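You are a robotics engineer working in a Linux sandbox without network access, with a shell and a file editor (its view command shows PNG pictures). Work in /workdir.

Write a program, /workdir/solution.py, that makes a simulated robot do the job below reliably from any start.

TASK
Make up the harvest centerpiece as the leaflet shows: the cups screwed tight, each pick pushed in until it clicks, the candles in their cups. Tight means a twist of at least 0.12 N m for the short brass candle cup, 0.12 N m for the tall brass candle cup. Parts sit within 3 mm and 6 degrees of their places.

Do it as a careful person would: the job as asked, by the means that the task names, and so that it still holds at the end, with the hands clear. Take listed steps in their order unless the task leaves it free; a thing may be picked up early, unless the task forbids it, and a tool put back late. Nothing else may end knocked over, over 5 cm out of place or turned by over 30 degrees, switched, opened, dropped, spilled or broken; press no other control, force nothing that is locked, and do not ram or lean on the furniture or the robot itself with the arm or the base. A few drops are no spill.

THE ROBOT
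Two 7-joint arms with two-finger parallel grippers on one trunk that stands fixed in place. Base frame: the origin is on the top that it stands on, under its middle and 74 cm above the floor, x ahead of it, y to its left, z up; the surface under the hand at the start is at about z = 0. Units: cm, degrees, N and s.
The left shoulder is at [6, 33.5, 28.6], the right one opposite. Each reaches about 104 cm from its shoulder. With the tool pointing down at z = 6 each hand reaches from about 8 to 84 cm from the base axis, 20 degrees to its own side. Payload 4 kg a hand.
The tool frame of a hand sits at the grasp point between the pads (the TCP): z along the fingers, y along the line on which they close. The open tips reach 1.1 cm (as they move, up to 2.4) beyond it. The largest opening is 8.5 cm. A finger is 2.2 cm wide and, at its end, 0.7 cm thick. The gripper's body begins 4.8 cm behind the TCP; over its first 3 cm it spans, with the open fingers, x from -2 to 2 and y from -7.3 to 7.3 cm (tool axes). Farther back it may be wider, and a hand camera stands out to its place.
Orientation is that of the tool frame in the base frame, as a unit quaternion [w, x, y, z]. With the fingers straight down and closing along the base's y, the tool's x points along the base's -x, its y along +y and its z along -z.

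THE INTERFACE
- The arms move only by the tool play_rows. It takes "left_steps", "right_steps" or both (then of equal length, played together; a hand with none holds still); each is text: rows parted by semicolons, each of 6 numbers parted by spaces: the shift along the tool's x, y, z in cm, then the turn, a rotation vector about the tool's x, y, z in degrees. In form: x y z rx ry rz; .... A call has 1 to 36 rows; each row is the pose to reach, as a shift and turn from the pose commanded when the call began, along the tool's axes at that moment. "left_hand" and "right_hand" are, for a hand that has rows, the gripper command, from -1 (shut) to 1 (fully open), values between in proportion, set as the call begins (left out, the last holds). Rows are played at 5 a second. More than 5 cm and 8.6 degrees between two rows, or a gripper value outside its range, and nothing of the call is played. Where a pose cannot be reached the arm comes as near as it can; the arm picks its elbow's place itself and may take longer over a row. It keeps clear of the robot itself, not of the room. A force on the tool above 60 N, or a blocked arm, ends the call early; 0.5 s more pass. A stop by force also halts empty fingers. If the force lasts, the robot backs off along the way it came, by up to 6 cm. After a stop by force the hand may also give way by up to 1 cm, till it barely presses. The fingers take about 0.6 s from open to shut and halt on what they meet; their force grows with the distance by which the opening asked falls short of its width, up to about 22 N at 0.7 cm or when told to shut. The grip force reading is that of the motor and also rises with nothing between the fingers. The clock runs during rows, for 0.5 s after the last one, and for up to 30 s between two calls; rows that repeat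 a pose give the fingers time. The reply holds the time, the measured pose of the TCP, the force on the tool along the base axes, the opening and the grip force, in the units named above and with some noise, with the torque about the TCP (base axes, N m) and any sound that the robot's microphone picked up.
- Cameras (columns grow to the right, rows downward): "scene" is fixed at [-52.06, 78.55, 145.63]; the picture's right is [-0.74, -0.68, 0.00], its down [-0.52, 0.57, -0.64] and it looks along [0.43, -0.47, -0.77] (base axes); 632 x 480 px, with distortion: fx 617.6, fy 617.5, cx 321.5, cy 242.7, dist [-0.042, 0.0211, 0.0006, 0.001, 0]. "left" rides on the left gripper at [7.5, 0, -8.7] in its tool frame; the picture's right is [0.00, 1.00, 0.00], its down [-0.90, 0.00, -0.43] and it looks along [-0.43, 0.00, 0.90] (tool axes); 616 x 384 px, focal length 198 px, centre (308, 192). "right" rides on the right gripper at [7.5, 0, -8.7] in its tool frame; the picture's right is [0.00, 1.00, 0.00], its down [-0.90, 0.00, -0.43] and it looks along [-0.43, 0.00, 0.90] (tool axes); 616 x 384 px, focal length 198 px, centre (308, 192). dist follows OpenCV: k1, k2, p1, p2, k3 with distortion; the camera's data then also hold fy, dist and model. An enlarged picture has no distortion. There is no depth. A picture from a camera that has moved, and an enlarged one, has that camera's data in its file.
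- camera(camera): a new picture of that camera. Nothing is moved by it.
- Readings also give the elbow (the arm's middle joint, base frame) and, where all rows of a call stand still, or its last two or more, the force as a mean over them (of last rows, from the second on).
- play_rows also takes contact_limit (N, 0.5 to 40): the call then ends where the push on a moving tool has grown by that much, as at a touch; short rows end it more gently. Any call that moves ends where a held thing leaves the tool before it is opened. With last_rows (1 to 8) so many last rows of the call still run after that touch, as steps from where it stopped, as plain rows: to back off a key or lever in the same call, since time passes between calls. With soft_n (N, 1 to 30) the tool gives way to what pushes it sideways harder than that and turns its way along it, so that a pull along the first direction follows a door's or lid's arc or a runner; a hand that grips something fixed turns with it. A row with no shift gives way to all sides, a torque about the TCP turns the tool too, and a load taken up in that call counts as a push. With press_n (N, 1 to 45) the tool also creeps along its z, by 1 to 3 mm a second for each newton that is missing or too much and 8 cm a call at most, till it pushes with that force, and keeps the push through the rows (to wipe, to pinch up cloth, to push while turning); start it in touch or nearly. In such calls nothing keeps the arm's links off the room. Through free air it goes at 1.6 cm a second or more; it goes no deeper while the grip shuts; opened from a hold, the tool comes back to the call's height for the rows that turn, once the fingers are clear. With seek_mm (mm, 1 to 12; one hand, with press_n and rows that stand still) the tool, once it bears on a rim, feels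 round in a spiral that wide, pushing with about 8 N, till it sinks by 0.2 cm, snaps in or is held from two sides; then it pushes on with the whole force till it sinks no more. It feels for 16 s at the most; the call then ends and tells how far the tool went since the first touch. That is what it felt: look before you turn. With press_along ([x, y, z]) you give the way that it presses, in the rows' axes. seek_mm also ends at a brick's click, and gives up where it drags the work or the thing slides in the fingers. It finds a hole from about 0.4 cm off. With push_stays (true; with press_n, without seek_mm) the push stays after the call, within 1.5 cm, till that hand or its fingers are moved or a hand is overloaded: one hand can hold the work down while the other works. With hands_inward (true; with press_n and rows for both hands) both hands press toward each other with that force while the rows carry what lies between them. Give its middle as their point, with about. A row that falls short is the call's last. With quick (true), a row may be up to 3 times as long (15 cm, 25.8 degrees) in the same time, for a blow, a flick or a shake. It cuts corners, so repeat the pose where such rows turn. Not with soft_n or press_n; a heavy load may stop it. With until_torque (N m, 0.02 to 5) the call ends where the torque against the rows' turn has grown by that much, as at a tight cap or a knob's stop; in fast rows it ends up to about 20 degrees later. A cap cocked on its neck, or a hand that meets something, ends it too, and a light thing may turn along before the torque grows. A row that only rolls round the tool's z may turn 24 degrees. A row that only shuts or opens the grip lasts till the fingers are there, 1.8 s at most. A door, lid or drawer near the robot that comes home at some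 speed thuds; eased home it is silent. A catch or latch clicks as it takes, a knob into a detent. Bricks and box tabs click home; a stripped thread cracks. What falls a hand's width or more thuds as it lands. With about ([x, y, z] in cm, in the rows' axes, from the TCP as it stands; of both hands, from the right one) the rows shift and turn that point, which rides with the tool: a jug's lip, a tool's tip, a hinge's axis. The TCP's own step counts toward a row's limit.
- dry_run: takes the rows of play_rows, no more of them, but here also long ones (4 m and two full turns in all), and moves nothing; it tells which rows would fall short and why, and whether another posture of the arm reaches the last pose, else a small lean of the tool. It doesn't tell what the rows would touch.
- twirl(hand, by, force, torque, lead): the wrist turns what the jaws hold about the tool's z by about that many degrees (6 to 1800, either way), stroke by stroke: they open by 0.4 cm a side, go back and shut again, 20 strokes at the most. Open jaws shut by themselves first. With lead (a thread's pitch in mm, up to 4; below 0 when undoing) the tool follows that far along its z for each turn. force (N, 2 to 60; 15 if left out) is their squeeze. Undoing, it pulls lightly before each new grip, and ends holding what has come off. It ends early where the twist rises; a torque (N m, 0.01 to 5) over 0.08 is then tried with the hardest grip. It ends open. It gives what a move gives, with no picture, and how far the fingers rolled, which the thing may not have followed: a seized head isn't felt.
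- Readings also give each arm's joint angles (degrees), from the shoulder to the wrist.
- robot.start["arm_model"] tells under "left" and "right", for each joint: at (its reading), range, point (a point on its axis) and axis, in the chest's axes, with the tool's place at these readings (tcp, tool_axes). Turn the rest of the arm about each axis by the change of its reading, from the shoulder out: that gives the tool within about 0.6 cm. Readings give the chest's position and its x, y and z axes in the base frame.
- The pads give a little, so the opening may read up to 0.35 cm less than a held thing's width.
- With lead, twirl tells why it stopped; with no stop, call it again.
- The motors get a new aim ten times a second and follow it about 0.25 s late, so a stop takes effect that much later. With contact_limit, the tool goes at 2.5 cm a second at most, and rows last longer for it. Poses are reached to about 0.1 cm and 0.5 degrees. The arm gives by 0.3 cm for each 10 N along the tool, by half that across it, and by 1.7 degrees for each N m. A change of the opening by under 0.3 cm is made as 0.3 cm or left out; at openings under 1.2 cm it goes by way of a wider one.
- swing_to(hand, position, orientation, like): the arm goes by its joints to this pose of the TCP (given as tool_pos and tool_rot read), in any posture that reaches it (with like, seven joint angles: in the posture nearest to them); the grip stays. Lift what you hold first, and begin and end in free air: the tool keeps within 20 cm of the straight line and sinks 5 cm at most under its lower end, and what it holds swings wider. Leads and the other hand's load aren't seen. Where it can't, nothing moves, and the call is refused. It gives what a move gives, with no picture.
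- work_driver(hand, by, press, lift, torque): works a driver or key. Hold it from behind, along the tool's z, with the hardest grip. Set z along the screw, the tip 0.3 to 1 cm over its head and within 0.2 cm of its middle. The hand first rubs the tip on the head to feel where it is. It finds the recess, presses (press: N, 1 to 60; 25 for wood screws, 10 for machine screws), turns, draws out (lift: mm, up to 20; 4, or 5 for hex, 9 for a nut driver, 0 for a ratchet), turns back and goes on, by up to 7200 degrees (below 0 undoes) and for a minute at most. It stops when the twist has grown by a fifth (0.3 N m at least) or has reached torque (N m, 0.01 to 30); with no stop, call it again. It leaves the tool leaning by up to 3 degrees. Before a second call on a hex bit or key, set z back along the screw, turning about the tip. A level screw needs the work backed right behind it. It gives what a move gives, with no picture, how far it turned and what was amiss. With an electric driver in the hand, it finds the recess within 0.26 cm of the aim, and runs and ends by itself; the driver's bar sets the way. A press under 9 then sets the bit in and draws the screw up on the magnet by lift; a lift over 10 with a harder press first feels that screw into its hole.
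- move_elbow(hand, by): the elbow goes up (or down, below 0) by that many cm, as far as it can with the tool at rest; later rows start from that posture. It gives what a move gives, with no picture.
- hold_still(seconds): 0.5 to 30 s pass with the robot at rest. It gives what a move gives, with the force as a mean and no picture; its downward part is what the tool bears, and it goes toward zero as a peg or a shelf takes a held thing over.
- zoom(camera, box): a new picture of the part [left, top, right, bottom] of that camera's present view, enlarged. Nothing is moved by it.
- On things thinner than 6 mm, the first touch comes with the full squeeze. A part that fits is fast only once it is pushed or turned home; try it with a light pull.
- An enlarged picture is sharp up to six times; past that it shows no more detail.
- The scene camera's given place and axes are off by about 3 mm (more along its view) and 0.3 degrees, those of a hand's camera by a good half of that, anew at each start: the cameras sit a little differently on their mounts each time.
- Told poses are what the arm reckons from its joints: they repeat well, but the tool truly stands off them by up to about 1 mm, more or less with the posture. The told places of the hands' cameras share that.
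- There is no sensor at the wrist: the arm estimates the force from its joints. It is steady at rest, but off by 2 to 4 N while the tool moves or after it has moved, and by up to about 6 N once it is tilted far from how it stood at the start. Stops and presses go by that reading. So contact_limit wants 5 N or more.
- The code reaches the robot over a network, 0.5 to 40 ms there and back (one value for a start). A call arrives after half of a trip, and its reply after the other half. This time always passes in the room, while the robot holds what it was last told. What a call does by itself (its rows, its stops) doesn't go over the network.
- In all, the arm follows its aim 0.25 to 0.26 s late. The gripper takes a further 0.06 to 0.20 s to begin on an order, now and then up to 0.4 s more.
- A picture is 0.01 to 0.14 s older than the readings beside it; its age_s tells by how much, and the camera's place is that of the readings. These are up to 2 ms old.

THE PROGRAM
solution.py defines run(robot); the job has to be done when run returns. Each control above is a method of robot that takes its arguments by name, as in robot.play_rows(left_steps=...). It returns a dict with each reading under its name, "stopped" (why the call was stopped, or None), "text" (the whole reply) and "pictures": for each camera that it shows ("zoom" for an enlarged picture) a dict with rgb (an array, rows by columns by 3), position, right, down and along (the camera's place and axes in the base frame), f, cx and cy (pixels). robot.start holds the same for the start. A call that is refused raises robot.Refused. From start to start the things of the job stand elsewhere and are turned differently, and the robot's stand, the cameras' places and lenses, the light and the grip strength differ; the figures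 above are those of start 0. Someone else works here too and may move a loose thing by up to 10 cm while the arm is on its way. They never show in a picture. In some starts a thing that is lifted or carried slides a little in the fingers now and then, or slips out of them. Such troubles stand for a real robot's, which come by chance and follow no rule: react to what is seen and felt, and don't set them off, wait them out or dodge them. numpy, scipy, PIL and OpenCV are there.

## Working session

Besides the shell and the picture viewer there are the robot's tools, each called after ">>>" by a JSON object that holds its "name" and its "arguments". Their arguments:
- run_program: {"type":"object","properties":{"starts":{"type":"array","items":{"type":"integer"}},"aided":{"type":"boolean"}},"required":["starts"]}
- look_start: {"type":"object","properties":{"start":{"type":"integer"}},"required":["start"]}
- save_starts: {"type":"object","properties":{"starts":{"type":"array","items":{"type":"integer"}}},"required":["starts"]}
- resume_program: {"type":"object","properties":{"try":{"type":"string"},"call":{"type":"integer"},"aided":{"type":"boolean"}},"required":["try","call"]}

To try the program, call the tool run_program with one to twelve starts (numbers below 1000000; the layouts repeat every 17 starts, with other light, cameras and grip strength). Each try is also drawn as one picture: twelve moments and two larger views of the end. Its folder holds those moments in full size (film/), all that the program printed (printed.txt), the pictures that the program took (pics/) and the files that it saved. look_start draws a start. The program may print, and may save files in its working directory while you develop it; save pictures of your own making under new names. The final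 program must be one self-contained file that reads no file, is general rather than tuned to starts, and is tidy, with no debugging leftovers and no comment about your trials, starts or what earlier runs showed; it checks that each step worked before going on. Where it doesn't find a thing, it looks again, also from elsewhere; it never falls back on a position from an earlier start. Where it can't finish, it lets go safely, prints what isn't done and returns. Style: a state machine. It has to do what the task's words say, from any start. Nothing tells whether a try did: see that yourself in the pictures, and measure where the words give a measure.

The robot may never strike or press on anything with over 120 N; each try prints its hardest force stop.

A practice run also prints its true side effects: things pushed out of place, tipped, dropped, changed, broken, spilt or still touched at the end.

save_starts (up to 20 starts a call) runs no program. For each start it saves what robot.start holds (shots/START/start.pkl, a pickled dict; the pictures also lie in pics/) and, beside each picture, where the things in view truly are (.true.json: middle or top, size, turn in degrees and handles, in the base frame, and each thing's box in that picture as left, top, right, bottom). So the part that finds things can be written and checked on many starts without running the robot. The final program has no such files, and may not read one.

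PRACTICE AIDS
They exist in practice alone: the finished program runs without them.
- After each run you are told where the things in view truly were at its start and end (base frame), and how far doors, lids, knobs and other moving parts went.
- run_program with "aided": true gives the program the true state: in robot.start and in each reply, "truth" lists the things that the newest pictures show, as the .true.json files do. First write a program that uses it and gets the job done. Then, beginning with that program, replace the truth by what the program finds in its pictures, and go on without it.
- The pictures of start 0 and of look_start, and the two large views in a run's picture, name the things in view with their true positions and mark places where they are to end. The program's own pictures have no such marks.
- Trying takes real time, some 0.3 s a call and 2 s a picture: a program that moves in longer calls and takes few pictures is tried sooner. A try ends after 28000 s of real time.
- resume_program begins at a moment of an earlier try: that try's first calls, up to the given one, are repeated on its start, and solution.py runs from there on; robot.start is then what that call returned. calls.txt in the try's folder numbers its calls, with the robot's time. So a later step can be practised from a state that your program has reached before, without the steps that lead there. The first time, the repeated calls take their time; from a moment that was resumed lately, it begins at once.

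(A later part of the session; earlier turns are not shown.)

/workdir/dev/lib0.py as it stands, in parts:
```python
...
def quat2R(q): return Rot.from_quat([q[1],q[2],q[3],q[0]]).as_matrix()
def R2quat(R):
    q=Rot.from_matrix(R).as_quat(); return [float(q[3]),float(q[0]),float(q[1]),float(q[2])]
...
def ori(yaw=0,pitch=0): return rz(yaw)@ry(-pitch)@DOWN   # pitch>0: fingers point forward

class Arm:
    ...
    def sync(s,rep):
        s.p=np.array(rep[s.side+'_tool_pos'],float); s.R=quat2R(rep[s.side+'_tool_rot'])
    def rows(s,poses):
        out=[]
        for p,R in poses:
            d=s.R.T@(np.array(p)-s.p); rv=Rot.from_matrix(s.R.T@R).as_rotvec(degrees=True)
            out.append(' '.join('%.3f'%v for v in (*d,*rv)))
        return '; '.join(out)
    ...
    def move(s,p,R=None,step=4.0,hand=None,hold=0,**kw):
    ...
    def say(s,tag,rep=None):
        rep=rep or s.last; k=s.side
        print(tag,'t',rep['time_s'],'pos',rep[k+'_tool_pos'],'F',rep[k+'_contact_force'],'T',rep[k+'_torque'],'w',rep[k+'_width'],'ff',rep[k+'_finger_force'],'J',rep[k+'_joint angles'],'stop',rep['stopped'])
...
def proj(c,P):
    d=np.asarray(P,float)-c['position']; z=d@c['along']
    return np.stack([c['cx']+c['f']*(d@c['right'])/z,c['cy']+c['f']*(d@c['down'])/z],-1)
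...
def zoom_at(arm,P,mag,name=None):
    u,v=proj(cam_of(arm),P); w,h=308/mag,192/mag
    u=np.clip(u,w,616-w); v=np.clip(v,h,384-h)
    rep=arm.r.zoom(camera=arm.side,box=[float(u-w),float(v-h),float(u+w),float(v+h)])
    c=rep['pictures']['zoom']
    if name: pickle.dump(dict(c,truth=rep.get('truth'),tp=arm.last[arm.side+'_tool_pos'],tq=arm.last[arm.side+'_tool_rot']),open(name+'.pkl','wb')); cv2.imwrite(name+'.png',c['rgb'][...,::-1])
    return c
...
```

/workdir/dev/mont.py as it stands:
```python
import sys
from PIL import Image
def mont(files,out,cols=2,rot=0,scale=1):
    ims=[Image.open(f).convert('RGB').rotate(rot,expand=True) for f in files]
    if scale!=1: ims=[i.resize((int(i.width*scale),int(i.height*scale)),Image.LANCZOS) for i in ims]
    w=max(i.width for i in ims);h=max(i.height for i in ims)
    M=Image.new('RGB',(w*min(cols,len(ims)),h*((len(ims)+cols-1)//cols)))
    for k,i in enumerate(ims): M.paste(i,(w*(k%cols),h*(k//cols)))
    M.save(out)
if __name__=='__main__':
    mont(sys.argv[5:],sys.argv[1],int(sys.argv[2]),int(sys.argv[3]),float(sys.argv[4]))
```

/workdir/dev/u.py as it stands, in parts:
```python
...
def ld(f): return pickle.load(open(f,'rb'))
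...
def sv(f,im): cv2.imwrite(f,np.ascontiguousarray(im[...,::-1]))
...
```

View /workdir/dev/a.png

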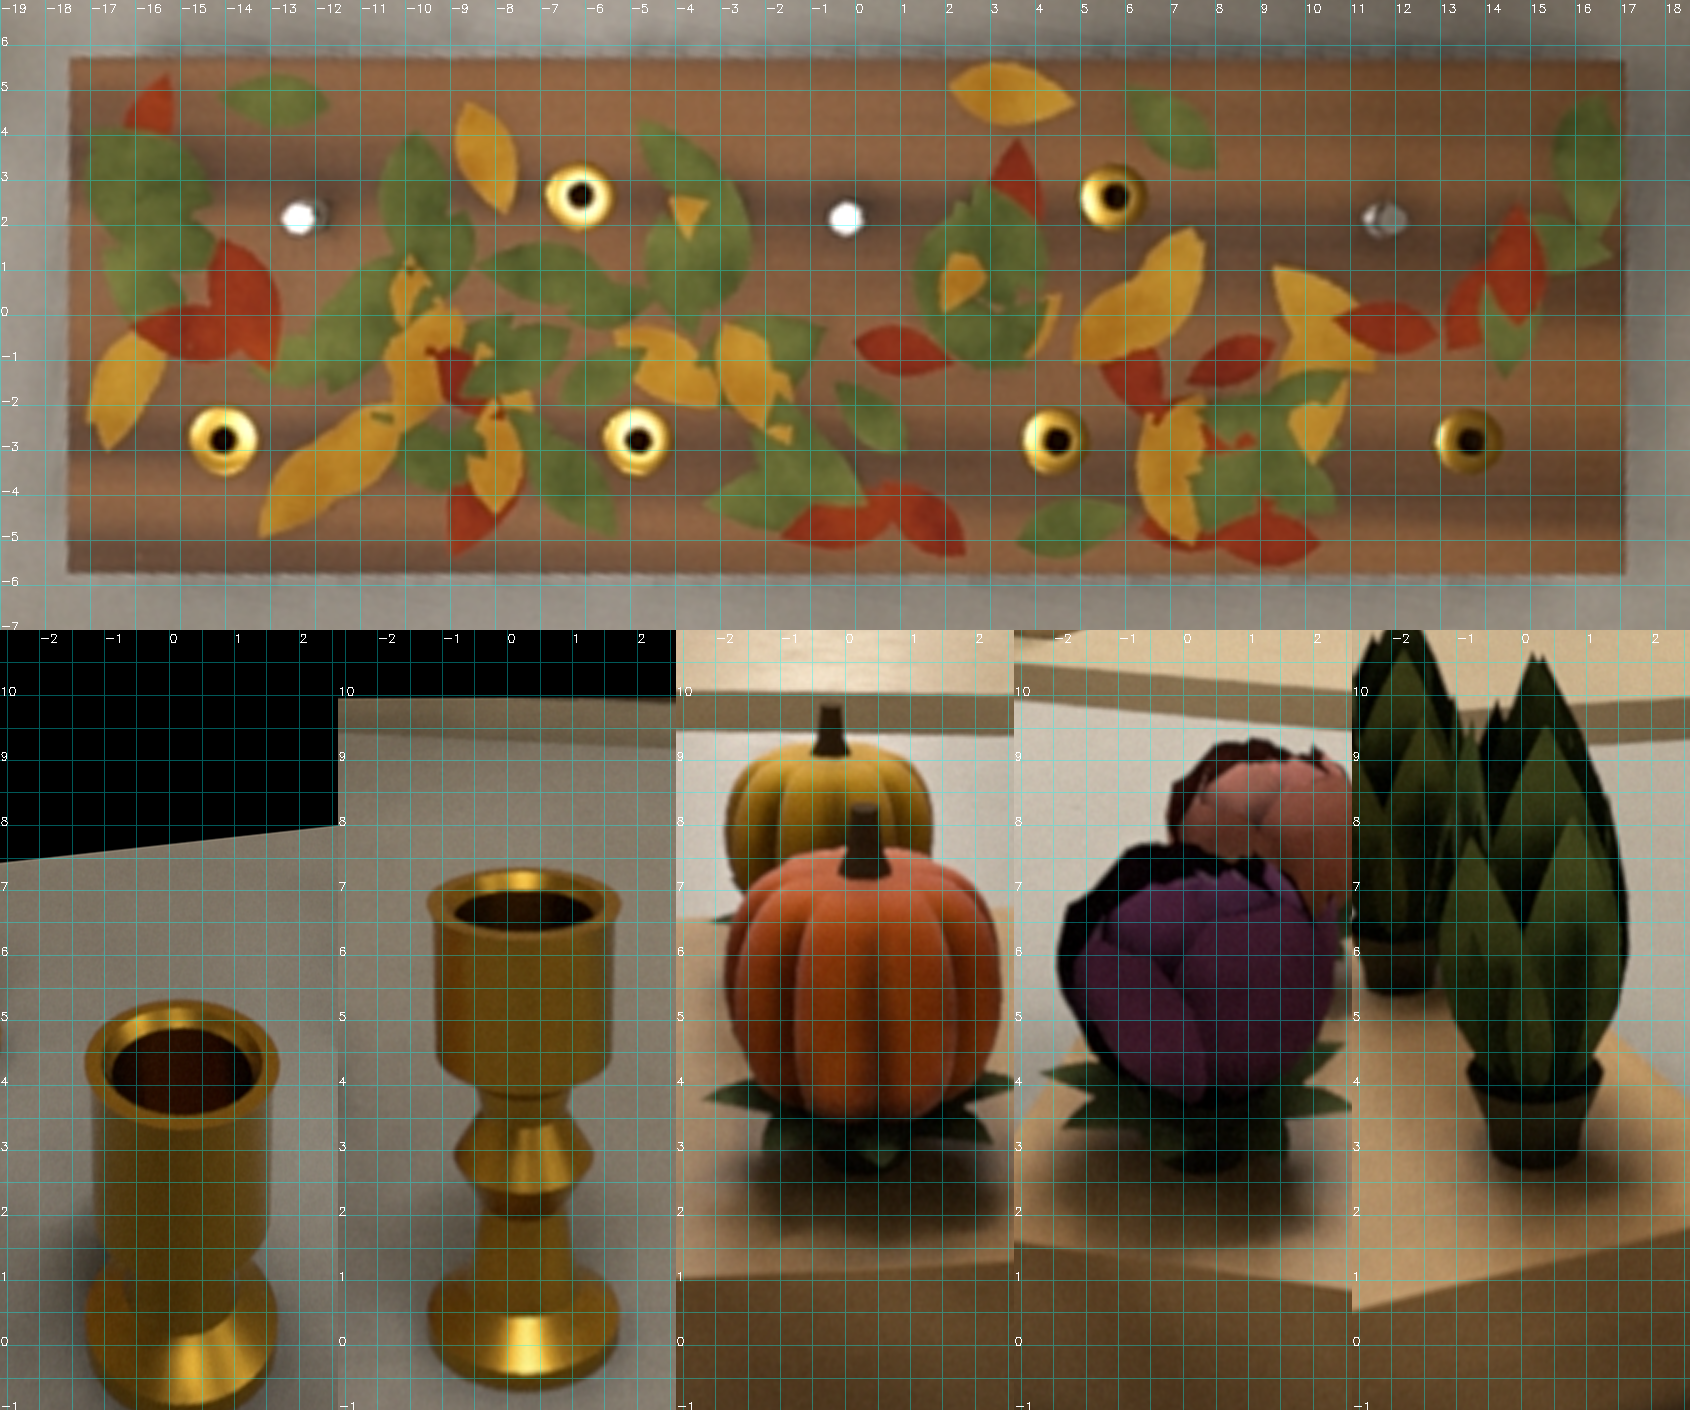

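```bash
cd /workdir; python3 - <<'EOF'
import sys; sys.path.insert(0,'/workdir/dev')
from u import *
def und(c,uv):
    K=np.array([[c['f'],0,c['cx']],[0,c['fy'],c['cy']],[0,0,1]])
    x,y=cv2.undistortPoints(np.array([[uv]],float),K,c['dist'])[0,0]
    d=c['along']+x*c['right']+y*c['down']; return d/np.linalg.norm(d)
C={s:ld(f'shots/{s}/start.pkl')['pictures']['scene'] for s in range(17)}
def tri(obs):
    A=np.zeros((3,3));b=np.zeros(3)
    for s,uv in obs:
        d=und(C[s],uv);M=np.eye(3)-np.outer(d,d);A+=M;b+=M@C[s]['position']
    return np.linalg.solve(A,b).round(1)
print('knee',tri([(0,(471,152)),(3,(550,100)),(4,(472,54))]))
print('foot',tri([(0,(377,301)),(3,(410,297)),(4,(398,262)),(2,(300,355)),(1,(465,270))]))
print('ring',tri([(0,(402,318)),(3,(433,319)),(4,(417,271)),(2,(260,370)),(1,(490,284))]))
def pj(c,P):
    R=np.stack([c['right'],c['down'],c['along']]);K=np.array([[c['f'],0,c['cx']],[0,c['fy'],c['cy']],[0,0,1]])
    return cv2.projectPoints((np.array(P,float)-c['position'])@R.T,np.zeros(3),np.zeros(3),K,c['dist'])[0][:,0]
t=[]
for s in (2,5,6,9,10,16):
    c=C[s]; o=pj(c,[[0,0,4]])[0].astype(int); im=cv2.resize(c['rgb'],None,fx=3,fy=3,interpolation=cv2.INTER_CUBIC)
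    th=np.linspace(0,6.283,40)
    for P in (np.c_[4.5*np.cos(th),4.5*np.sin(th),0*th],np.array([[5,2.5,8],[5,-2.5,8],[-11,-2.5,8],[-11,2.5,8],[5,2.5,8]])):
        cv2.polylines(im,[(pj(c,P)*3).astype(np.int32)],False,(255,0,0),1)
    im=cv2.copyMakeBorder(im,300,300,300,300,0)
    t.append(im[o[1]*3+60:o[1]*3+500,o[0]*3+20:o[0]*3+580])
sv('dev/a.png',np.vstack([np.hstack(t[:3]),np.hstack(t[3:])]))
for s in range(17):
    d=ld(f'shots/{s}/start.pkl');m=d['arm_model']['left'];c=d['pictures']['left']
    R=quat2R(d['left_tool_rot']);print(s,(R.T@(c['position']-d['left_tool_pos'])).round(2),(R.T@c['along']).round(4),m['point'][0],d['arm_model']['right']['point'][0],d['left_joint angles'],d['right_joint angles'])
EOF
```

```text
knee [-16.4   0.5  73.2]
foot [-0.5 -0.6  9.6]
ring [-8.  -0.2 10.3]
0 [ 7.5  -0.05 -8.72] [-4.305e-01  9.000e-04  9.026e-01] [6.0, 33.0, -12.83] [6.0, -33.0, -12.83] [2.3, 14.4, -26.8, 89.4, 6.6, 77.7, 150.2] [24.3, 11.9, -17.9, 84.8, 3.6, 83.8, 137.7]
1 [ 7.46  0.01 -8.72] [-4.299e-01  7.000e-04  9.029e-01] [6.0, 33.0, -12.83] [6.0, -33.0, -12.83] [-58.4, 25.6, 20.6, 84.8, -9.2, 71.3, -99.9] [45.9, 20.6, -0.3, 78.4, 0.0, 81.0, 133.7]
2 [ 7.52  0.03 -8.72] [-4.292e-01 -5.000e-04  9.033e-01] [6.0, 33.0, -12.83] [6.0, -33.0, -12.83] [-57.7, 24.0, 21.3, 79.2, -8.6, 78.4, -100.9] [52.2, 26.1, 1.6, 65.7, -0.7, 88.2, 129.2]
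3 [ 7.49  0.02 -8.72] [-0.4309  0.0012  0.9024] [6.0, 33.0, -12.83] [6.0, -33.0, -12.83] [15.1, 22.2, 54.5, 84.5, -18.2, 82.7, -140.3] [51.8, 27.8, 0.9, 77.9, -0.5, 74.1, 129.1]
4 [ 7.52 -0.02 -8.74] [-0.4293  0.0015  0.9031] [6.0, 33.0, -12.83] [6.0, -33.0, -12.83] [-15.1, 4.0, 21.5, 93.8, -1.5, 82.4, -143.2] [49.4, 21.8, 3.0, 75.9, -1.2, 82.3, 133.6]
5 [ 7.55 -0.06 -8.74] [-0.431   0.0011  0.9024] [6.0, 33.0, -12.83] [6.0, -33.0, -12.83] [-60.4, 24.2, 17.3, 81.1, -7.2, 75.7, -101.9] [48.7, 37.7, 4.5, 55.2, -2.8, 87.1, 135.1]
6 [ 7.48  0.02 -8.72] [-0.4294 -0.0017  0.9032] [6.0, 33.0, -12.83] [6.0, -33.0, -12.83] [-6.4, 12.0, 29.6, 87.8, -6.0, 81.8, -143.7] [50.4, 23.0, 3.0, 74.2, -1.2, 82.7, 132.5]
7 [ 7.47  0.04 -8.74] [-4.302e-01 -2.000e-04  9.028e-01] [6.0, 33.0, -12.83] [6.0, -33.0, -12.83] [1.1, 23.3, 40.1, 85.0, -15.1, 77.2, -139.9] [50.5, 25.2, 0.1, 67.7, -0.1, 87.1, 129.7]
8 [ 7.46 -0.01 -8.7 ] [-4.298e-01  5.000e-04  9.029e-01] [6.0, 33.0, -12.83] [6.0, -33.0, -12.83] [-8.5, 21.9, 31.2, 91.9, -11.9, 69.5, -137.9] [47.1, 23.0, -0.6, 81.8, 0.2, 75.1, 132.4]
9 [ 7.53  0.04 -8.72] [-4.303e-01 -1.000e-04  9.027e-01] [6.0, 33.0, -12.83] [6.0, -33.0, -12.83] [5.3, 9.4, 37.3, 97.4, -5.9, 75.2, -146.9] [47.6, 25.1, -0.5, 85.7, 0.2, 69.2, 131.9]
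10 [ 7.54 -0.03 -8.72] [-0.4311  0.0012  0.9024] [6.0, 33.0, -12.83] [6.0, -33.0, -12.83] [-42.9, 27.2, -72.4, 89.4, 26.1, 82.6, 148.9] [8.2, 23.2, -32.6, 83.2, 12.5, 77.2, 138.5]
11 [ 7.46 -0.05 -8.73] [-4.301e-01 -9.000e-04  9.028e-01] [6.0, 33.0, -12.83] [6.0, -33.0, -12.83] [-48.5, 5.8, 26.6, 97.8, -2.6, 77.0, -104.5] [49.0, 25.7, 0.0, 82.7, 0.0, 71.7, 131.1]
12 [ 7.45 -0.05 -8.73] [-0.4313  0.0013  0.9022] [6.0, 33.0, -12.83] [6.0, -33.0, -12.83] [-63.7, 26.3, 40.4, 79.6, -16.9, 80.2, -76.0] [49.1, 23.5, 0.0, 69.6, -0.1, 86.7, 130.9]
13 [ 7.46 -0.   -8.76] [-4.306e-01 -7.000e-04  9.026e-01] [6.0, 33.0, -12.83] [6.0, -33.0, -12.83] [-52.9, 5.4, 21.9, 97.1, -2.1, 77.8, -104.8] [49.6, 23.4, 1.4, 73.7, -0.5, 82.8, 131.7]
14 [ 7.53 -0.07 -8.72] [-0.4301  0.002   0.9028] [6.0, 33.0, -12.83] [6.0, -33.0, -12.83] [-28.1, 23.1, 20.6, 80.2, -8.1, 78.2, -131.1] [52.0, 23.3, 4.9, 69.5, -2.0, 87.2, 132.6]
15 [ 7.51 -0.06 -8.73] [-0.4314 -0.0011  0.9021] [6.0, 33.0, -12.83] [6.0, -33.0, -12.83] [23.6, 20.0, 63.7, 85.1, -18.0, 86.0, -140.0] [46.3, 20.3, 0.2, 76.7, -0.1, 82.9, 133.8]
16 [ 7.52  0.01 -8.74] [-0.4313 -0.001   0.9022] [6.0, 33.0, -12.83] [6.0, -33.0, -12.83] [-14.3, 15.0, 26.5, 81.5, -6.6, 85.2, -139.6] [52.7, 27.2, 0.4, 61.8, -0.1, 90.9, 127.8]
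```

View /workdir/dev/a.png

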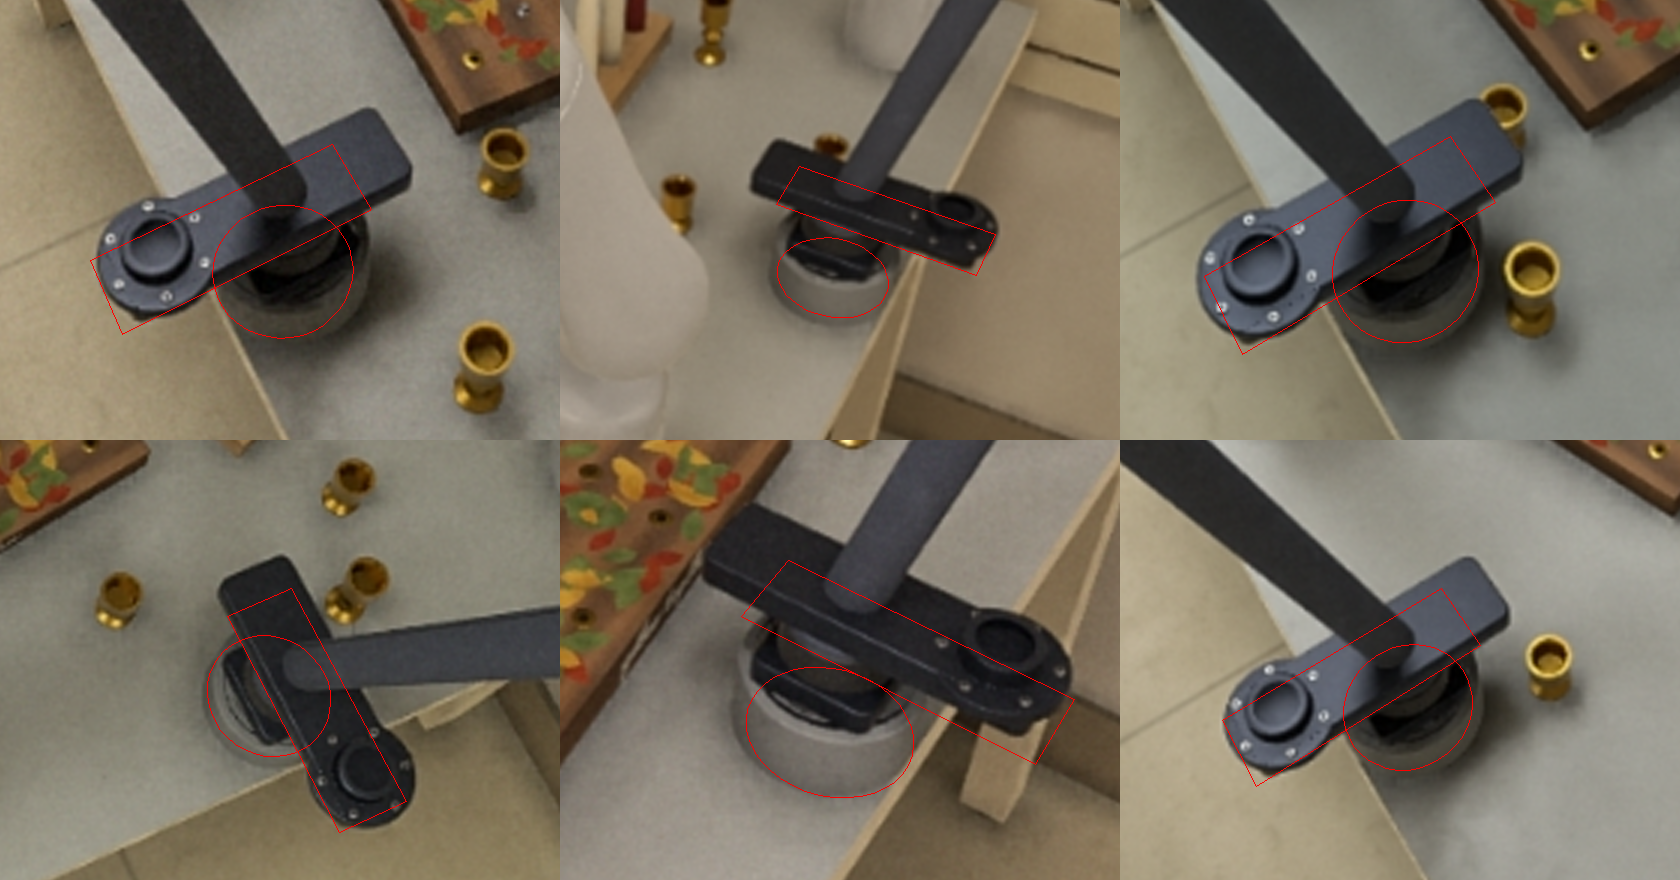

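```bash
cd /workdir; cat > dev/e3.py <<'EOF'
def show(rep,keys=None):
    print('  |'.join(l for l in rep['text'].split('\n') if not l.startswith(('right','chest','left_elbow','left_tool_rot'))))
def tr(robot,name):
    rep=robot.camera(camera='scene')
    print([ (t['name'],t['centre'],t['yaw'],t['tilt'],t['foot_top_z']) for t in rep['truth'] if any(n in t['name'] for n in name)])
def run(robot):
    L=Arm(robot,'left'); Rr=Arm(robot,'right')
    rep=robot.dry_run(right_steps=Rr.rows([([17.1,-25.1,20],ori(0,0)),([17.1,-25.1,3],ori(0,0))])); print(rep)
    rep=robot.dry_run(left_steps=L.rows([([5,-6,20],ori(90,0)),([5,-6,5],ori(90,0)),([0,0,5],ori(90,0))])); print(rep)
    Rr.move([35,-45,38]); Rr.say('r')
    rep=robot.swing_to(hand='left',position=[17.1,-25.1,25],orientation=R2quat(ori(-20,0))); show(rep); L.sync(rep)
    L.move([17.1,-25.1,10],ori(-20,0),hand=0.2)
    zoom_at(L,[17.1,-25.1,2],3,'a1')
    L.move([17.1,-25.1,3.3],step=2,hold=1); L.say('at cup')
    rep=L.move(L.p,hand=-1,hold=3); show(rep)
    zoom_at(L,[17.1,-25.1,2],2.5,'a2')
    L.move([17.1,-25.1,20]); L.say('up')
    L.move([22.4,10.6,20]); L.say('over')
    zoom_at(L,L.p,2.5,'a3')
    L.move([22.4,10.6,8.5],hold=2); L.say('near')
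    zoom_at(L,L.p-[0,0,3],3,'a4')
    tr(robot,['cup','board'])
    rep=L.move([22.4,10.6,6.0],step=.2,contact_limit=6); show(rep)
    tr(robot,['cup','board'])
    rep=L.move(L.p,hold=5,press_n=8,seek_mm=4); show(rep)
    tr(robot,['cup','board'])
    zoom_at(L,L.p-[0,0,3],3,'a5')
    rep=robot.twirl(hand='left',by=360,force=20,torque=0.2,lead=1.25); show(rep); L.sync(rep)
    tr(robot,['cup','board'])
    zoom_at(L,L.p-[0,0,3],3,'a6')
    rep=robot.twirl(hand='left',by=1800,force=20,torque=0.2,lead=1.25); show(rep); L.sync(rep)
    tr(robot,['cup','board'])
    zoom_at(L,L.p-[0,0,3],3,'a7')
    L.move(L.p+[0,0,10])
EOF
cat dev/lib0.py dev/e3.py > solution.py
```

```text
(no output)
```

>>> {"name": "run_program", "arguments": {"starts": [0], "aided": true}}

```text
start 0: the program crashed; ended at 4 s after 4 calls; force stops 0; side effects: none; picture: runs/005_start0/film.png
truly, at the start (base frame, cm): centerpiece board middle [22.5, -1.6, 1.9], turned -79.0 degrees; cream taper candle middle [30.7, -30.2, 7.4], turned -97.0 degrees; red taper candle middle [30.0, -35.8, 7.4], turned -97.0 degrees; cream taper candle middle [31.5, -24.7, 7.4], turned -97.0 degrees; short brass candle cup middle [2.0, -21.3, 2.1], turned -67.0 degrees; tall brass candle cup middle [22.0, -31.8, 3.3], turned -92.0 degrees; short brass candle cup middle [17.1, -25.1, 2.1], turned -107.0 degrees; orange velvet pumpkin pick middle [30.1, 28.7, 4.3], turned -82.0 degrees; pink peony pick middle [22.5, 34.4, 4.0], turned -82.0 degrees; yellow velvet pumpkin pick middle [29.2, 35.4, 4.3], turned -82.0 degrees; purple peony pick middle [23.4, 27.7, 4.0], turned -82.0 degrees; green leaf pick middle [35.9, 36.4, 5.2], turned -82.0 degrees; green leaf pick middle [36.9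, 29.6, 5.2], turned -82.0 degrees; centerpiece leaflet middle [48.9, -4.8, 13.3], turned -84.0 degrees; pick holder middle [29.7, 32.0, 1.4], turned -82.0 degrees; taper holder middle [30.7, -30.2, 1.3], turned -97.0 degrees
truly, at the end (base frame, cm): centerpiece board middle [22.5, -1.6, 1.9], turned -79.0 degrees; cream taper candle middle [30.7, -30.2, 7.4], turned -97.0 degrees; red taper candle middle [30.0, -35.8, 7.4], turned -97.0 degrees; cream taper candle middle [31.5, -24.7, 7.4], turned -97.0 degrees; short brass candle cup middle [2.0, -21.3, 2.1], turned -67.0 degrees; tall brass candle cup middle [22.0, -31.8, 3.3], turned -92.0 degrees; short brass candle cup middle [17.1, -25.1, 2.1], turned -107.0 degrees; orange velvet pumpkin pick middle [30.1, 28.7, 4.3], turned -82.0 degrees; pink peony pick middle [22.5, 34.4, 4.0], turned -82.0 degrees; yellow velvet pumpkin pick middle [29.2, 35.4, 4.3], turned -82.0 degrees; purple peony pick middle [23.4, 27.7, 4.0], turned -82.0 degrees; green leaf pick middle [35.9, 36.4, 5.2], turned -82.0 degrees; green leaf pick middle [36.9, 29.6, 5.2], turned -82.0 degrees; centerpiece leaflet middle [48.9, -4.8, 13.3], turned -84.0 degrees; pick holder middle [29.7, 32.0, 1.4], turned -82.0 degrees; taper holder middle [30.7, -30.2, 1.3], turned -97.0 degrees
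foot_top_z': [0.0, 14.8]}, {'name': 'short brass candle cup', 'centre': [2.0, -21.3, 2.1], 'size': [3.0, 3.0, 4.2], 'yaw': -67.0, 'tilt': 0, 'foot_top_z': [0.0, 4.2]}, {'name': 'tall brass candle cup', 'centre': [22.0, -31.8, 3.3], 'size': [3.0, 3.0, 6.6], 'yaw': -92.0, 'tilt': 0, 'foot_top_z': [0.0, 6.6]}, {'name': 'short brass candle cup', 'centre': [17.1, -25.1, 2.1], 'size': [3.0, 3.0, 4.2], 'yaw': -107.0, 'tilt': 0, 'foot_top_z': [0.0, 4.2]}, {'name': 'orange velvet pumpkin pick', 'centre': [30.1, 28.7, 4.3], 'size': [4.2, 4.2, 7.7], 'yaw': -82.0, 'tilt': 0, 'foot_top_z': [0.4, 8.1]}, {'name': 'pink peony pick', 'centre': [22.5, 34.4, 4.0], 'size': [4.3, 4.3, 7.2], 'yaw': -82.0, 'tilt': 0, 'foot_top_z': [0.4, 7.6]}, {'name': 'yellow velvet pumpkin pick', 'centre': [29.2, 35.4, 4.3], 'size': [4.2, 4.2, 7.7], 'yaw': -82.0, 'tilt': 0, 'foot_top_z': [0.4, 8.1]}, {'name': 'purple peony pick', 'centre': [23.4, 27.7, 4.0], 'size': [4.3, 4.3, 7.2], 'yaw': -82.0, 'tilt': 0, 'foot_top_z': [0.4, 7.6]}, {'name': 'green leaf pick', 'centre': [35.9, 36.4, 5.2], 'size': [3.6, 3.6, 9.6], 'yaw': -82.0, 'tilt': 0, 'foot_top_z': [0.4, 10.0]}, {'name': 'green leaf pick', 'centre': [36.9, 29.6, 5.2], 'size': [3.6, 3.6, 9.6], 'yaw': -82.0, 'tilt': 0, 'foot_top_z': [0.4, 10.0]}, {'name': 'centerpiece leaflet', 'centre': [48.9, -4.8, 13.3], 'size': [42.0, 19.3, 26.5], 'yaw': -84.0, 'tilt': 0, 'foot_top_z': [0.0, 26.5]}, {'name': 'pick holder', 'centre': [29.7, 32.0, 1.4], 'size': [12.4, 19.6, 2.8], 'yaw': -82.0, 'tilt': 0, 'foot_top_z': [0.0, 2.8]}, {'name': 'taper holder', 'centre': [30.7, -30.2, 1.3], 'size': [17.0, 5.6, 2.6], 'yaw': -97.0, 'tilt': 0, 'foot_top_z': [0.0, 2.6]}], 'pictures': {}}
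r t 4.2 pos [35.01, -45.05, 37.93] F [-0.6, 1.7, -0.1] T [-0.23, -0.1, 0.02] w 8.52 ff 0.1 J [77.7, -22.3, 73.9, 94.7, 21.1, 91.6, 175.4] stop None
Traceback (most recent call last):
  File "solution.py", line 74, in run
    rep=robot.swing_to(hand='left',position=[17.1,-25.1,25],orientation=R2quat(ori(-20,0))); show(rep); L.sync(rep)
Refused: it found no way there; nothing moved
```

```bash
cd /workdir; cut -c1-900 runs/005_start0/printed.txt | head -3
```

```text
{'stopped': None, 'text': 'right hand would fall short: row 2 (row 2: joint 4 at its end (1 is at the shoulder); short by 14.6 cm and 0.0 degrees; no clear posture reaches the last pose from here; it does with the tool turned by [-30.0, 0.0, 0.0] degrees about the base axes)', 'right hand would fall short': 'row 2 (row 2: joint 4 at its end (1 is at the shoulder); short by 14.6 cm and 0.0 degrees; no clear posture reaches the last pose from here; it does with the tool turned by [-30.0, 0.0, 0.0] degrees about the base axes)', 'truth': [{'name': 'centerpiece board', 'centre': [22.5, -1.6, 1.9], 'size': [35.0, 11.6, 3.8], 'yaw': -79.0, 'tilt': 0, 'foot_top_z': [0.0, 3.8]}, {'name': 'cream taper candle', 'centre': [30.7, -30.2, 7.4], 'size': [2.1, 2.1, 14.8], 'yaw': -97.0, 'tilt': 0, 'foot_top_z': [0.0, 14.8]}, {'name': 'red taper candle', 'centre': [30.0, -35.8, 7.4], 'size': [2.1, 2.1, 14
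{'stopped': None, 'text': "left hand would fall short: row 2, 3 (row 2: the arm would meet the robot's body; short by 1.1 cm and 0.0 degrees; no clear posture reaches the last pose from here)", 'left hand would fall short': "row 2, 3 (row 2: the arm would meet the robot's body; short by 1.1 cm and 0.0 degrees; no clear posture reaches the last pose from here)", 'truth': [{'name': 'centerpiece board', 'centre': [22.5, -1.6, 1.9], 'size': [35.0, 11.6, 3.8], 'yaw': -79.0, 'tilt': 0, 'foot_top_z': [0.0, 3.8]}, {'name': 'cream taper candle', 'centre': [30.7, -30.2, 7.4], 'size': [2.1, 2.1, 14.8], 'yaw': -97.0, 'tilt': 0, 'foot_top_z': [0.0, 14.8]}, {'name': 'red taper candle', 'centre': [30.0, -35.8, 7.4], 'size': [2.1, 2.1, 14.8], 'yaw': -97.0, 'tilt': 0, 'foot_top_z': [0.0, 14.8]}, {'name': 'cream taper candle', 'centre': [31.5, -24.7, 7.4], 'size': [2.1, 2.1, 14.8], 'yaw': -97.0, 'tilt': 0
r t 4.2 pos [35.01, -45.05, 37.93] F [-0.6, 1.7, -0.1] T [-0.23, -0.1, 0.02] w 8.52 ff 0.1 J [77.7, -22.3, 73.9, 94.7, 21.1, 91.6, 175.4] stop None
```

```bash
cd /workdir; cat > dev/e3.py <<'EOF'
def show(rep,keys=None):
    print('  |'.join(l for l in rep['text'].split('\n') if not l.startswith(('right','chest','left_elbow','left_tool_rot'))))
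def tr(robot,name):
    rep=robot.camera(camera='scene')
    print([ (t['name'][:9],t['centre'],t['yaw'],t['tilt']) for t in rep['truth'] if any(n in t['name'] for n in name)])
def run(robot):
    L=Arm(robot,'left'); Rr=Arm(robot,'right')
    Rr.move([30,-18,38],ori(45,0)); Rr.move([28,-14,42],ori(90,60)); Rr.say('r')
    L.move([28,20,25]); L.say('l')
    zoom_at(Rr,[28,20,36],2.2,'h1')
    L.move(L.p,ori(-90+180,0),hand=0); L.say('l')
    zoom_at(Rr,[28,20,36],2.2,'h2')
    L.move(L.p,hand=-1,hold=4); L.say('l')
    zoom_at(Rr,[28,20,36],2.2,'h3')
    L.move(L.p,hand=1,hold=4); L.say('l')
    zoom_at(Rr,[28,20,36],2.2,'h4')
    Rr.move([40,-25,42],ori(45,0)); Rr.move([45,-40,40],ori(20,0)); Rr.say('r')
    L.move([22,-10,25],ori(0,0)); L.say('l')
    L.move([17.1,-25.1,10],ori(-120+180,0),hand=0.2); L.say('l')
    zoom_at(L,[17.1,-25.1,2],3,'a1')
    L.move([17.1,-25.1,3.3],step=2,hold=1); L.say('at cup')
    rep=L.move(L.p,hand=-1,hold=3); show(rep)
    zoom_at(L,[17.1,-25.1,2],2.5,'a2')
    L.move([17.1,-25.1,20]); L.say('up')
    L.move([22.4,10.6,20],ori(0,0)); L.say('over')
    zoom_at(L,L.p,2.5,'a3')
    L.move([22.4,10.6,8.5],hold=2); L.say('near')
    zoom_at(L,L.p-[0,0,3],3,'a4')
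    tr(robot,['cup','board'])
    rep=L.move([22.4,10.6,6.0],step=.2,contact_limit=6); show(rep)
    tr(robot,['cup','board'])
    rep=L.move(L.p,hold=5,press_n=8,seek_mm=4); show(rep)
    tr(robot,['cup','board'])
    zoom_at(L,L.p-[0,0,3],3,'a5')
    rep=robot.twirl(hand='left',by=360,force=20,torque=0.2,lead=1.25); show(rep); L.sync(rep)
    tr(robot,['cup','board'])
    zoom_at(L,L.p-[0,0,3],3,'a6')
    rep=robot.twirl(hand='left',by=1800,force=20,torque=0.2,lead=1.25); show(rep); L.sync(rep)
    tr(robot,['cup','board'])
    zoom_at(L,L.p-[0,0,3],3,'a7')
    L.move(L.p+[0,0,10])
EOF
cat dev/lib0.py dev/e3.py > solution.py
```

```text
(no output)
```

>>> {"name": "run_program", "arguments": {"starts": [0], "aided": true}}

```text
start 0: the program ran to its end; ended at 57 s after 36 calls; force stops 0; side effects: none; picture: runs/006_start0/film.png
truly, at the start (base frame, cm): centerpiece board middle [22.5, -1.6, 1.9], turned -79.0 degrees; cream taper candle middle [30.7, -30.2, 7.4], turned -97.0 degrees; red taper candle middle [30.0, -35.8, 7.4], turned -97.0 degrees; cream taper candle middle [31.5, -24.7, 7.4], turned -97.0 degrees; short brass candle cup middle [2.0, -21.3, 2.1], turned -67.0 degrees; tall brass candle cup middle [22.0, -31.8, 3.3], turned -92.0 degrees; short brass candle cup middle [17.1, -25.1, 2.1], turned -107.0 degrees; orange velvet pumpkin pick middle [30.1, 28.7, 4.3], turned -82.0 degrees; pink peony pick middle [22.5, 34.4, 4.0], turned -82.0 degrees; yellow velvet pumpkin pick middle [29.2, 35.4, 4.3], turned -82.0 degrees; purple peony pick middle [23.4, 27.7, 4.0], turned -82.0 degrees; green leaf pick middle [35.9, 36.4, 5.2], turned -82.0 degrees; green leaf pick middle [36.9, 29.6, 5.2], turned -82.0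 degrees; centerpiece leaflet middle [48.9, -4.8, 13.3], turned -84.0 degrees; pick holder middle [29.7, 32.0, 1.4], turned -82.0 degrees; taper holder middle [30.7, -30.2, 1.3], turned -97.0 degrees
truly, at the end (base frame, cm): centerpiece board middle [22.5, -1.6, 1.9], turned -79.0 degrees; cream taper candle middle [30.7, -30.2, 7.4], turned -97.0 degrees; red taper candle middle [30.0, -35.8, 7.4], turned -97.0 degrees; cream taper candle middle [31.5, -24.7, 7.4], turned -97.0 degrees; short brass candle cup middle [2.0, -21.3, 2.1], turned -67.0 degrees; tall brass candle cup middle [22.0, -31.8, 3.3], turned -92.0 degrees; short brass candle cup middle [16.7, -25.0, 2.1], turned -97.0 degrees; orange velvet pumpkin pick middle [30.1, 28.7, 4.3], turned -82.0 degrees; pink peony pick middle [22.5, 34.4, 4.0], turned -82.0 degrees; yellow velvet pumpkin pick middle [29.2, 35.4, 4.3], turned -82.0 degrees; purple peony pick middle [23.4, 27.7, 4.0], turned -82.0 degrees; green leaf pick middle [35.9, 36.4, 5.2], turned -82.0 degrees; green leaf pick middle [36.9, 29.6, 5.2], turned -82.0 degrees; pick holder middle [29.7, 32.0, 1.4], turned -82.0 degrees; centerpiece leaflet middle [48.9, -4.8, 13.3], turned -84.0 degrees; taper holder middle [30.7, -30.2, 1.3], turned -97.0 degrees
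1.5, 0.3, 2.7]  |left_torque: [-0.01, -0.15, -0.1]  |left_width: 0.0  |left_finger_force: 18.0  |left_joint angles: [15.7, 40.2, -37.0, 130.3, 57.4, 27.4, 89.7]  |left joints allow a turn about the tool's z of: [100.0, -360.0]  |hardest press of base, trunk or arm so far: 40 N  |stops so far: 1  |stopped in row 3 (left hand): the force on the tool changed by as much as was asked; the commanded pose now lies on the row's line, as far along as the tool got
[('centerpie', [22.5, -1.6, 1.9], -79.0, 0), ('short bra', [2.0, -21.3, 2.1], -67.0, 0), ('tall bras', [22.0, -31.8, 3.3], -92.0, 0), ('short bra', [16.7, -25.0, 2.1], -97.0, 0)]
time_s: 51.9  |left_tool_pos: [28.83, 11.91, 2.39]  |left_contact_force: [-3.2, -1.5, 10.9]  |left_mean force: [-0.67, -0.27, 8.16]  |left_torque: [0.01, 0.18, 0.0]  |left_width: 0.0  |left_finger_force: 16.8  |left_joint angles: [15.5, 39.9, -36.8, 131.2, 58.1, 26.6, 89.2]  |left joints allow a turn about the tool's z of: [100.0, -360.0]  |the left tool went since the first touch: [-0.28, 0.32, 0.0]  |hardest press of base, trunk or arm so far: 40 N  |stops so far: 1
[('centerpie', [22.5, -1.6, 1.9], -79.0, 0), ('short bra', [2.0, -21.3, 2.1], -67.0, 0), ('tall bras', [22.0, -31.8, 3.3], -92.0, 0), ('short bra', [16.7, -25.0, 2.1], -97.0, 0)]
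time_s: 54.0  |left_tool_pos: [28.85, 12.05, 2.39]  |left_contact_force: [-0.1, -0.7, 0.3]  |left_mean force: [-0.07, -0.81, 0.92]  |left_torque: [0.08, 0.25, -0.04]  |left_width: 0.0  |left_finger_force: 17.8  |left_joint angles: [15.6, 39.8, -36.7, 131.3, 58.2, 26.7, 89.0]  |hardest press of base, trunk or arm so far: 40 N  |stops so far: 1  |fingers rolled: 0.0  |strokes: 0  |stopped: the jaws are shut, and hold nothing
[('centerpie', [22.5, -1.6, 1.9], -79.0, 0), ('short bra', [2.0, -21.3, 2.1], -67.0, 0), ('tall bras', [22.0, -31.8, 3.3], -92.0, 0), ('short bra', [16.7, -25.0, 2.1], -97.0, 0)]
time_s: 56.1  |left_tool_pos: [28.85, 12.05, 2.39]  |left_contact_force: [-0.1, -0.8, 0.3]  |left_mean force: [-0.1, -0.69, 0.3]  |left_torque: [0.09, 0.26, -0.04]  |left_width: 0.0  |left_finger_force: 17.9  |left_joint angles: [15.6, 39.8, -36.7, 131.3, 58.2, 26.7, 89.0]  |hardest press of base, trunk or arm so far: 40 N  |stops so far: 1  |fingers rolled: 0.0  |strokes: 0  |stopped: the jaws are shut, and hold nothing
[('centerpie', [22.5, -1.6, 1.9], -79.0, 0), ('short bra', [2.0, -21.3, 2.1], -67.0, 0), ('tall bras', [22.0, -31.8, 3.3], -92.0, 0), ('short bra', [16.7, -25.0, 2.1], -97.0, 0)]
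```

```bash
cd /workdir; cut -c1-420 runs/006_start0/printed.txt | head -14; P=runs/006_start0; python3 dev/mont.py dev/a.png 3 180 1 $P/h1.png $P/h2.png $P/h3.png $P/h4.png $P/a1.png $P/a2.png
```

```text
r t 7.0 pos [28.81, -15.4, 40.52] F [0.2, 1.2, -1.1] T [-0.04, -0.02, 0.09] w 8.52 ff 0.1 J [-47.3, 61.5, -147.0, 112.9, 44.0, 82.6, 156.4] stop stopped in row 8 (right hand): the arm was blocked (forearm on something outside); the commanded pose is now the measured one
l t 8.6 pos [27.92, 19.96, 24.9] F [0.8, -0.3, 0.3] T [0.08, 0.24, -0.15] w 8.52 ff 0.0 J [0.2, -2.7, -28.6, 120.3, -1.4, 62.0, 151.9] stop None
l t 11.6 pos [28.01, 19.98, 24.92] F [0.1, -1.2, 0.1] T [0.1, 0.2, -0.14] w 4.32 ff 0.1 J [-2.2, -2.4, -30.9, 120.0, -1.3, 62.3, 61.9] stop None
l t 13.6 pos [28.0, 19.97, 24.92] F [0.2, -1.2, 0.0] T [0.07, 0.22, -0.15] w 0.0 ff 17.6 J [-2.2, -2.4, -30.9, 120.0, -1.3, 62.2, 61.9] stop None
l t 15.8 pos [28.0, 19.98, 24.91] F [0.1, -1.2, 0.0] T [0.09, 0.23, -0.13] w 8.52 ff 0.2 J [-2.2, -2.4, -30.9, 120.0, -1.3, 62.2, 61.9] stop None
r t 19.6 pos [45.02, -39.86, 39.93] F [-1.3, 0.4, -1.0] T [0.01, -0.34, 0.04] w 8.52 ff 0.1 J [-53.4, 46.9, -109.3, 75.6, 49.0, 113.7, 161.1] stop None
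l t 22.7 pos [21.91, -10.04, 24.96] F [-0.5, 1.0, -0.5] T [-0.09, 0.09, -0.06] w 8.52 ff 0.0 J [37.0, 32.8, -53.4, 86.7, 27.0, 74.1, 86.3] stop None
l t 24.8 pos [17.89, -22.7, 12.36] F [0.7, 0.4, 0.3] T [-0.06, 0.23, -0.09] w 5.13 ff 0.1 J [61.6, 48.8, -32.4, 73.9, 26.8, 64.6, 33.1] stop None
at cup t 26.3 pos [17.91, -22.63, 5.7] F [-0.2, -0.1, 2.0] T [-0.05, 0.1, -0.09] w 5.13 ff 0.1 J [62.3, 53.7, -30.1, 77.5, 29.3, 56.4, 31.2] stop None
time_s: 28.2  |left_tool_pos: [17.91, -22.63, 5.71]  |left_contact_force: [-0.2, 0.4, 2.3]  |left_mean force: [-0.16, 0.21, 2.21]  |left_torque: [-0.01, 0.08, -0.11]  |left_width: 0.0  |left_finger_force: 18.2  |left_joint angles: [62.3, 53.7, -30.1, 77.6, 29.3, 56.4, 31.2]  |left joints allow a turn about the tool's z of: [160.0, -250.0]  |hardest press of base, trunk or arm so far: 40 N  |stops so far: 1
up t 29.4 pos [17.89, -22.67, 12.69] F [0.6, -1.0, 0.6] T [0.13, 0.26, -0.05] w 0.0 ff 17.6 J [61.5, 48.6, -32.4, 73.8, 26.3, 64.8, 33.5] stop None
over t 32.1 pos [29.13, 11.68, 12.67] F [-1.0, -0.6, 1.6] T [0.08, -0.06, -0.15] w 0.0 ff 17.3 J [-0.6, 29.1, -57.8, 124.5, 35.8, 44.7, 108.9] stop None
near t 33.6 pos [29.15, 11.6, 2.4] F [-2.2, 3.4, 38.1] T [0.22, 0.29, -0.03] w 0.0 ff 17.3 J [15.9, 40.2, -36.9, 130.3, 57.6, 27.4, 89.6] stop None
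[('centerpie', [22.5, -1.6, 1.9], -79.0, 0), ('short bra', [2.0, -21.3, 2.1], -67.0, 0), ('tall bras', [22.0, -31.8, 3.3], -92.0, 0), ('short bra', [16.7, -25.0, 2.1], -97.0, 0)]
```

View /workdir/dev/a.png

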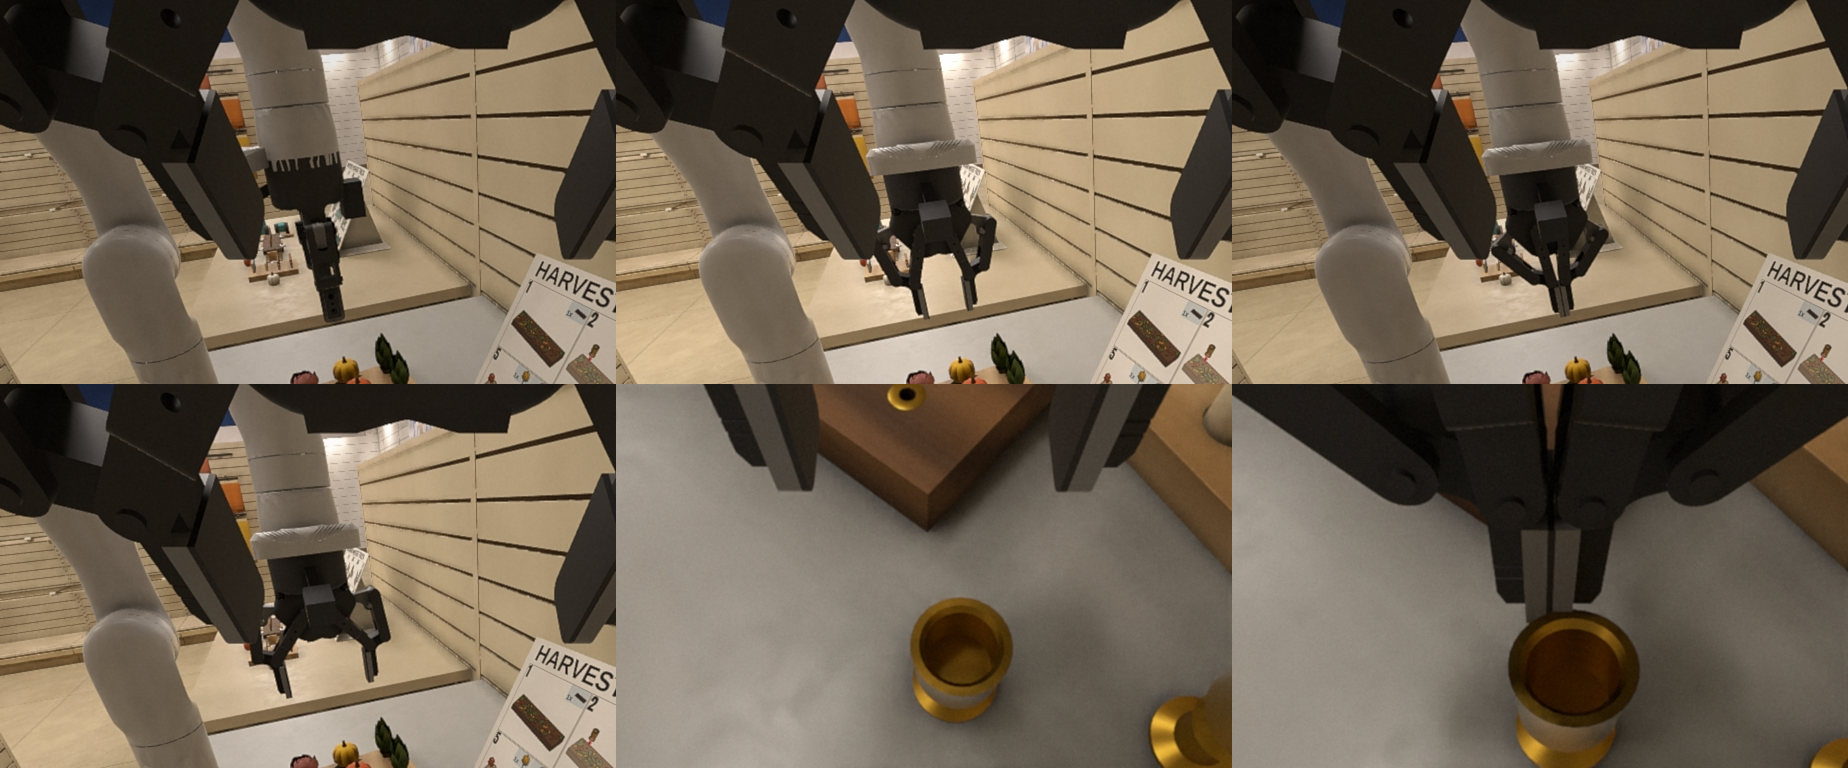

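```bash
cd /workdir; cat >> dev/u.py <<'EOF'
def pj(c,P):
    P=np.asarray(P,float).reshape(-1,3)
    if 'dist' not in c: return proj(c,P)
    R=np.stack([c['right'],c['down'],c['along']]);K=np.array([[c['f'],0,c['cx']],[0,c['fy'],c['cy']],[0,0,1]])
    return cv2.projectPoints((P-c['position'])@R.T,np.zeros(3),np.zeros(3),K,c['dist'])[0][:,0]
EOF
python3 - <<'EOF'
import sys; sys.path.insert(0,'/workdir/dev')
from u import *
t=[]
for s in range(17):
    c=ld(f'shots/{s}/start.pkl')['pictures']['scene']
    X,Y=np.meshgrid(np.arange(100,-20,-.4),np.arange(110,-90,-.4),indexing='ij')
    P=np.stack([X,Y,0*X],-1); px=pj(c,P).reshape(*X.shape,2).astype(np.float32)
    n=(P-c['position']); bad=np.linalg.norm(np.cross(n,c['along']),axis=-1)>0.8*(n@c['along'])
    im=cv2.remap(c['rgb'],px[...,0],px[...,1],cv2.INTER_LINEAR); im[bad]=0
    for x in (0,70): cv2.line(im,(0,int((100-x)/.4)),(500,int((100-x)/.4)),(0,255,255))
    for y in (-60,0,80): cv2.line(im,(int((110-y)/.4),0),(int((110-y)/.4),300),(0,255,255))
    cv2.putText(im,str(s),(5,20),0,.7,(255,0,0),2)
    t.append(im)
t=t[:16]
sv('dev/a.png',cv2.resize(np.vstack([np.hstack(t[i:i+4]) for i in range(0,16,4)]),None,fx=.9,fy=.9,interpolation=cv2.INTER_AREA))
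EOF
```

```text
(no output)
```

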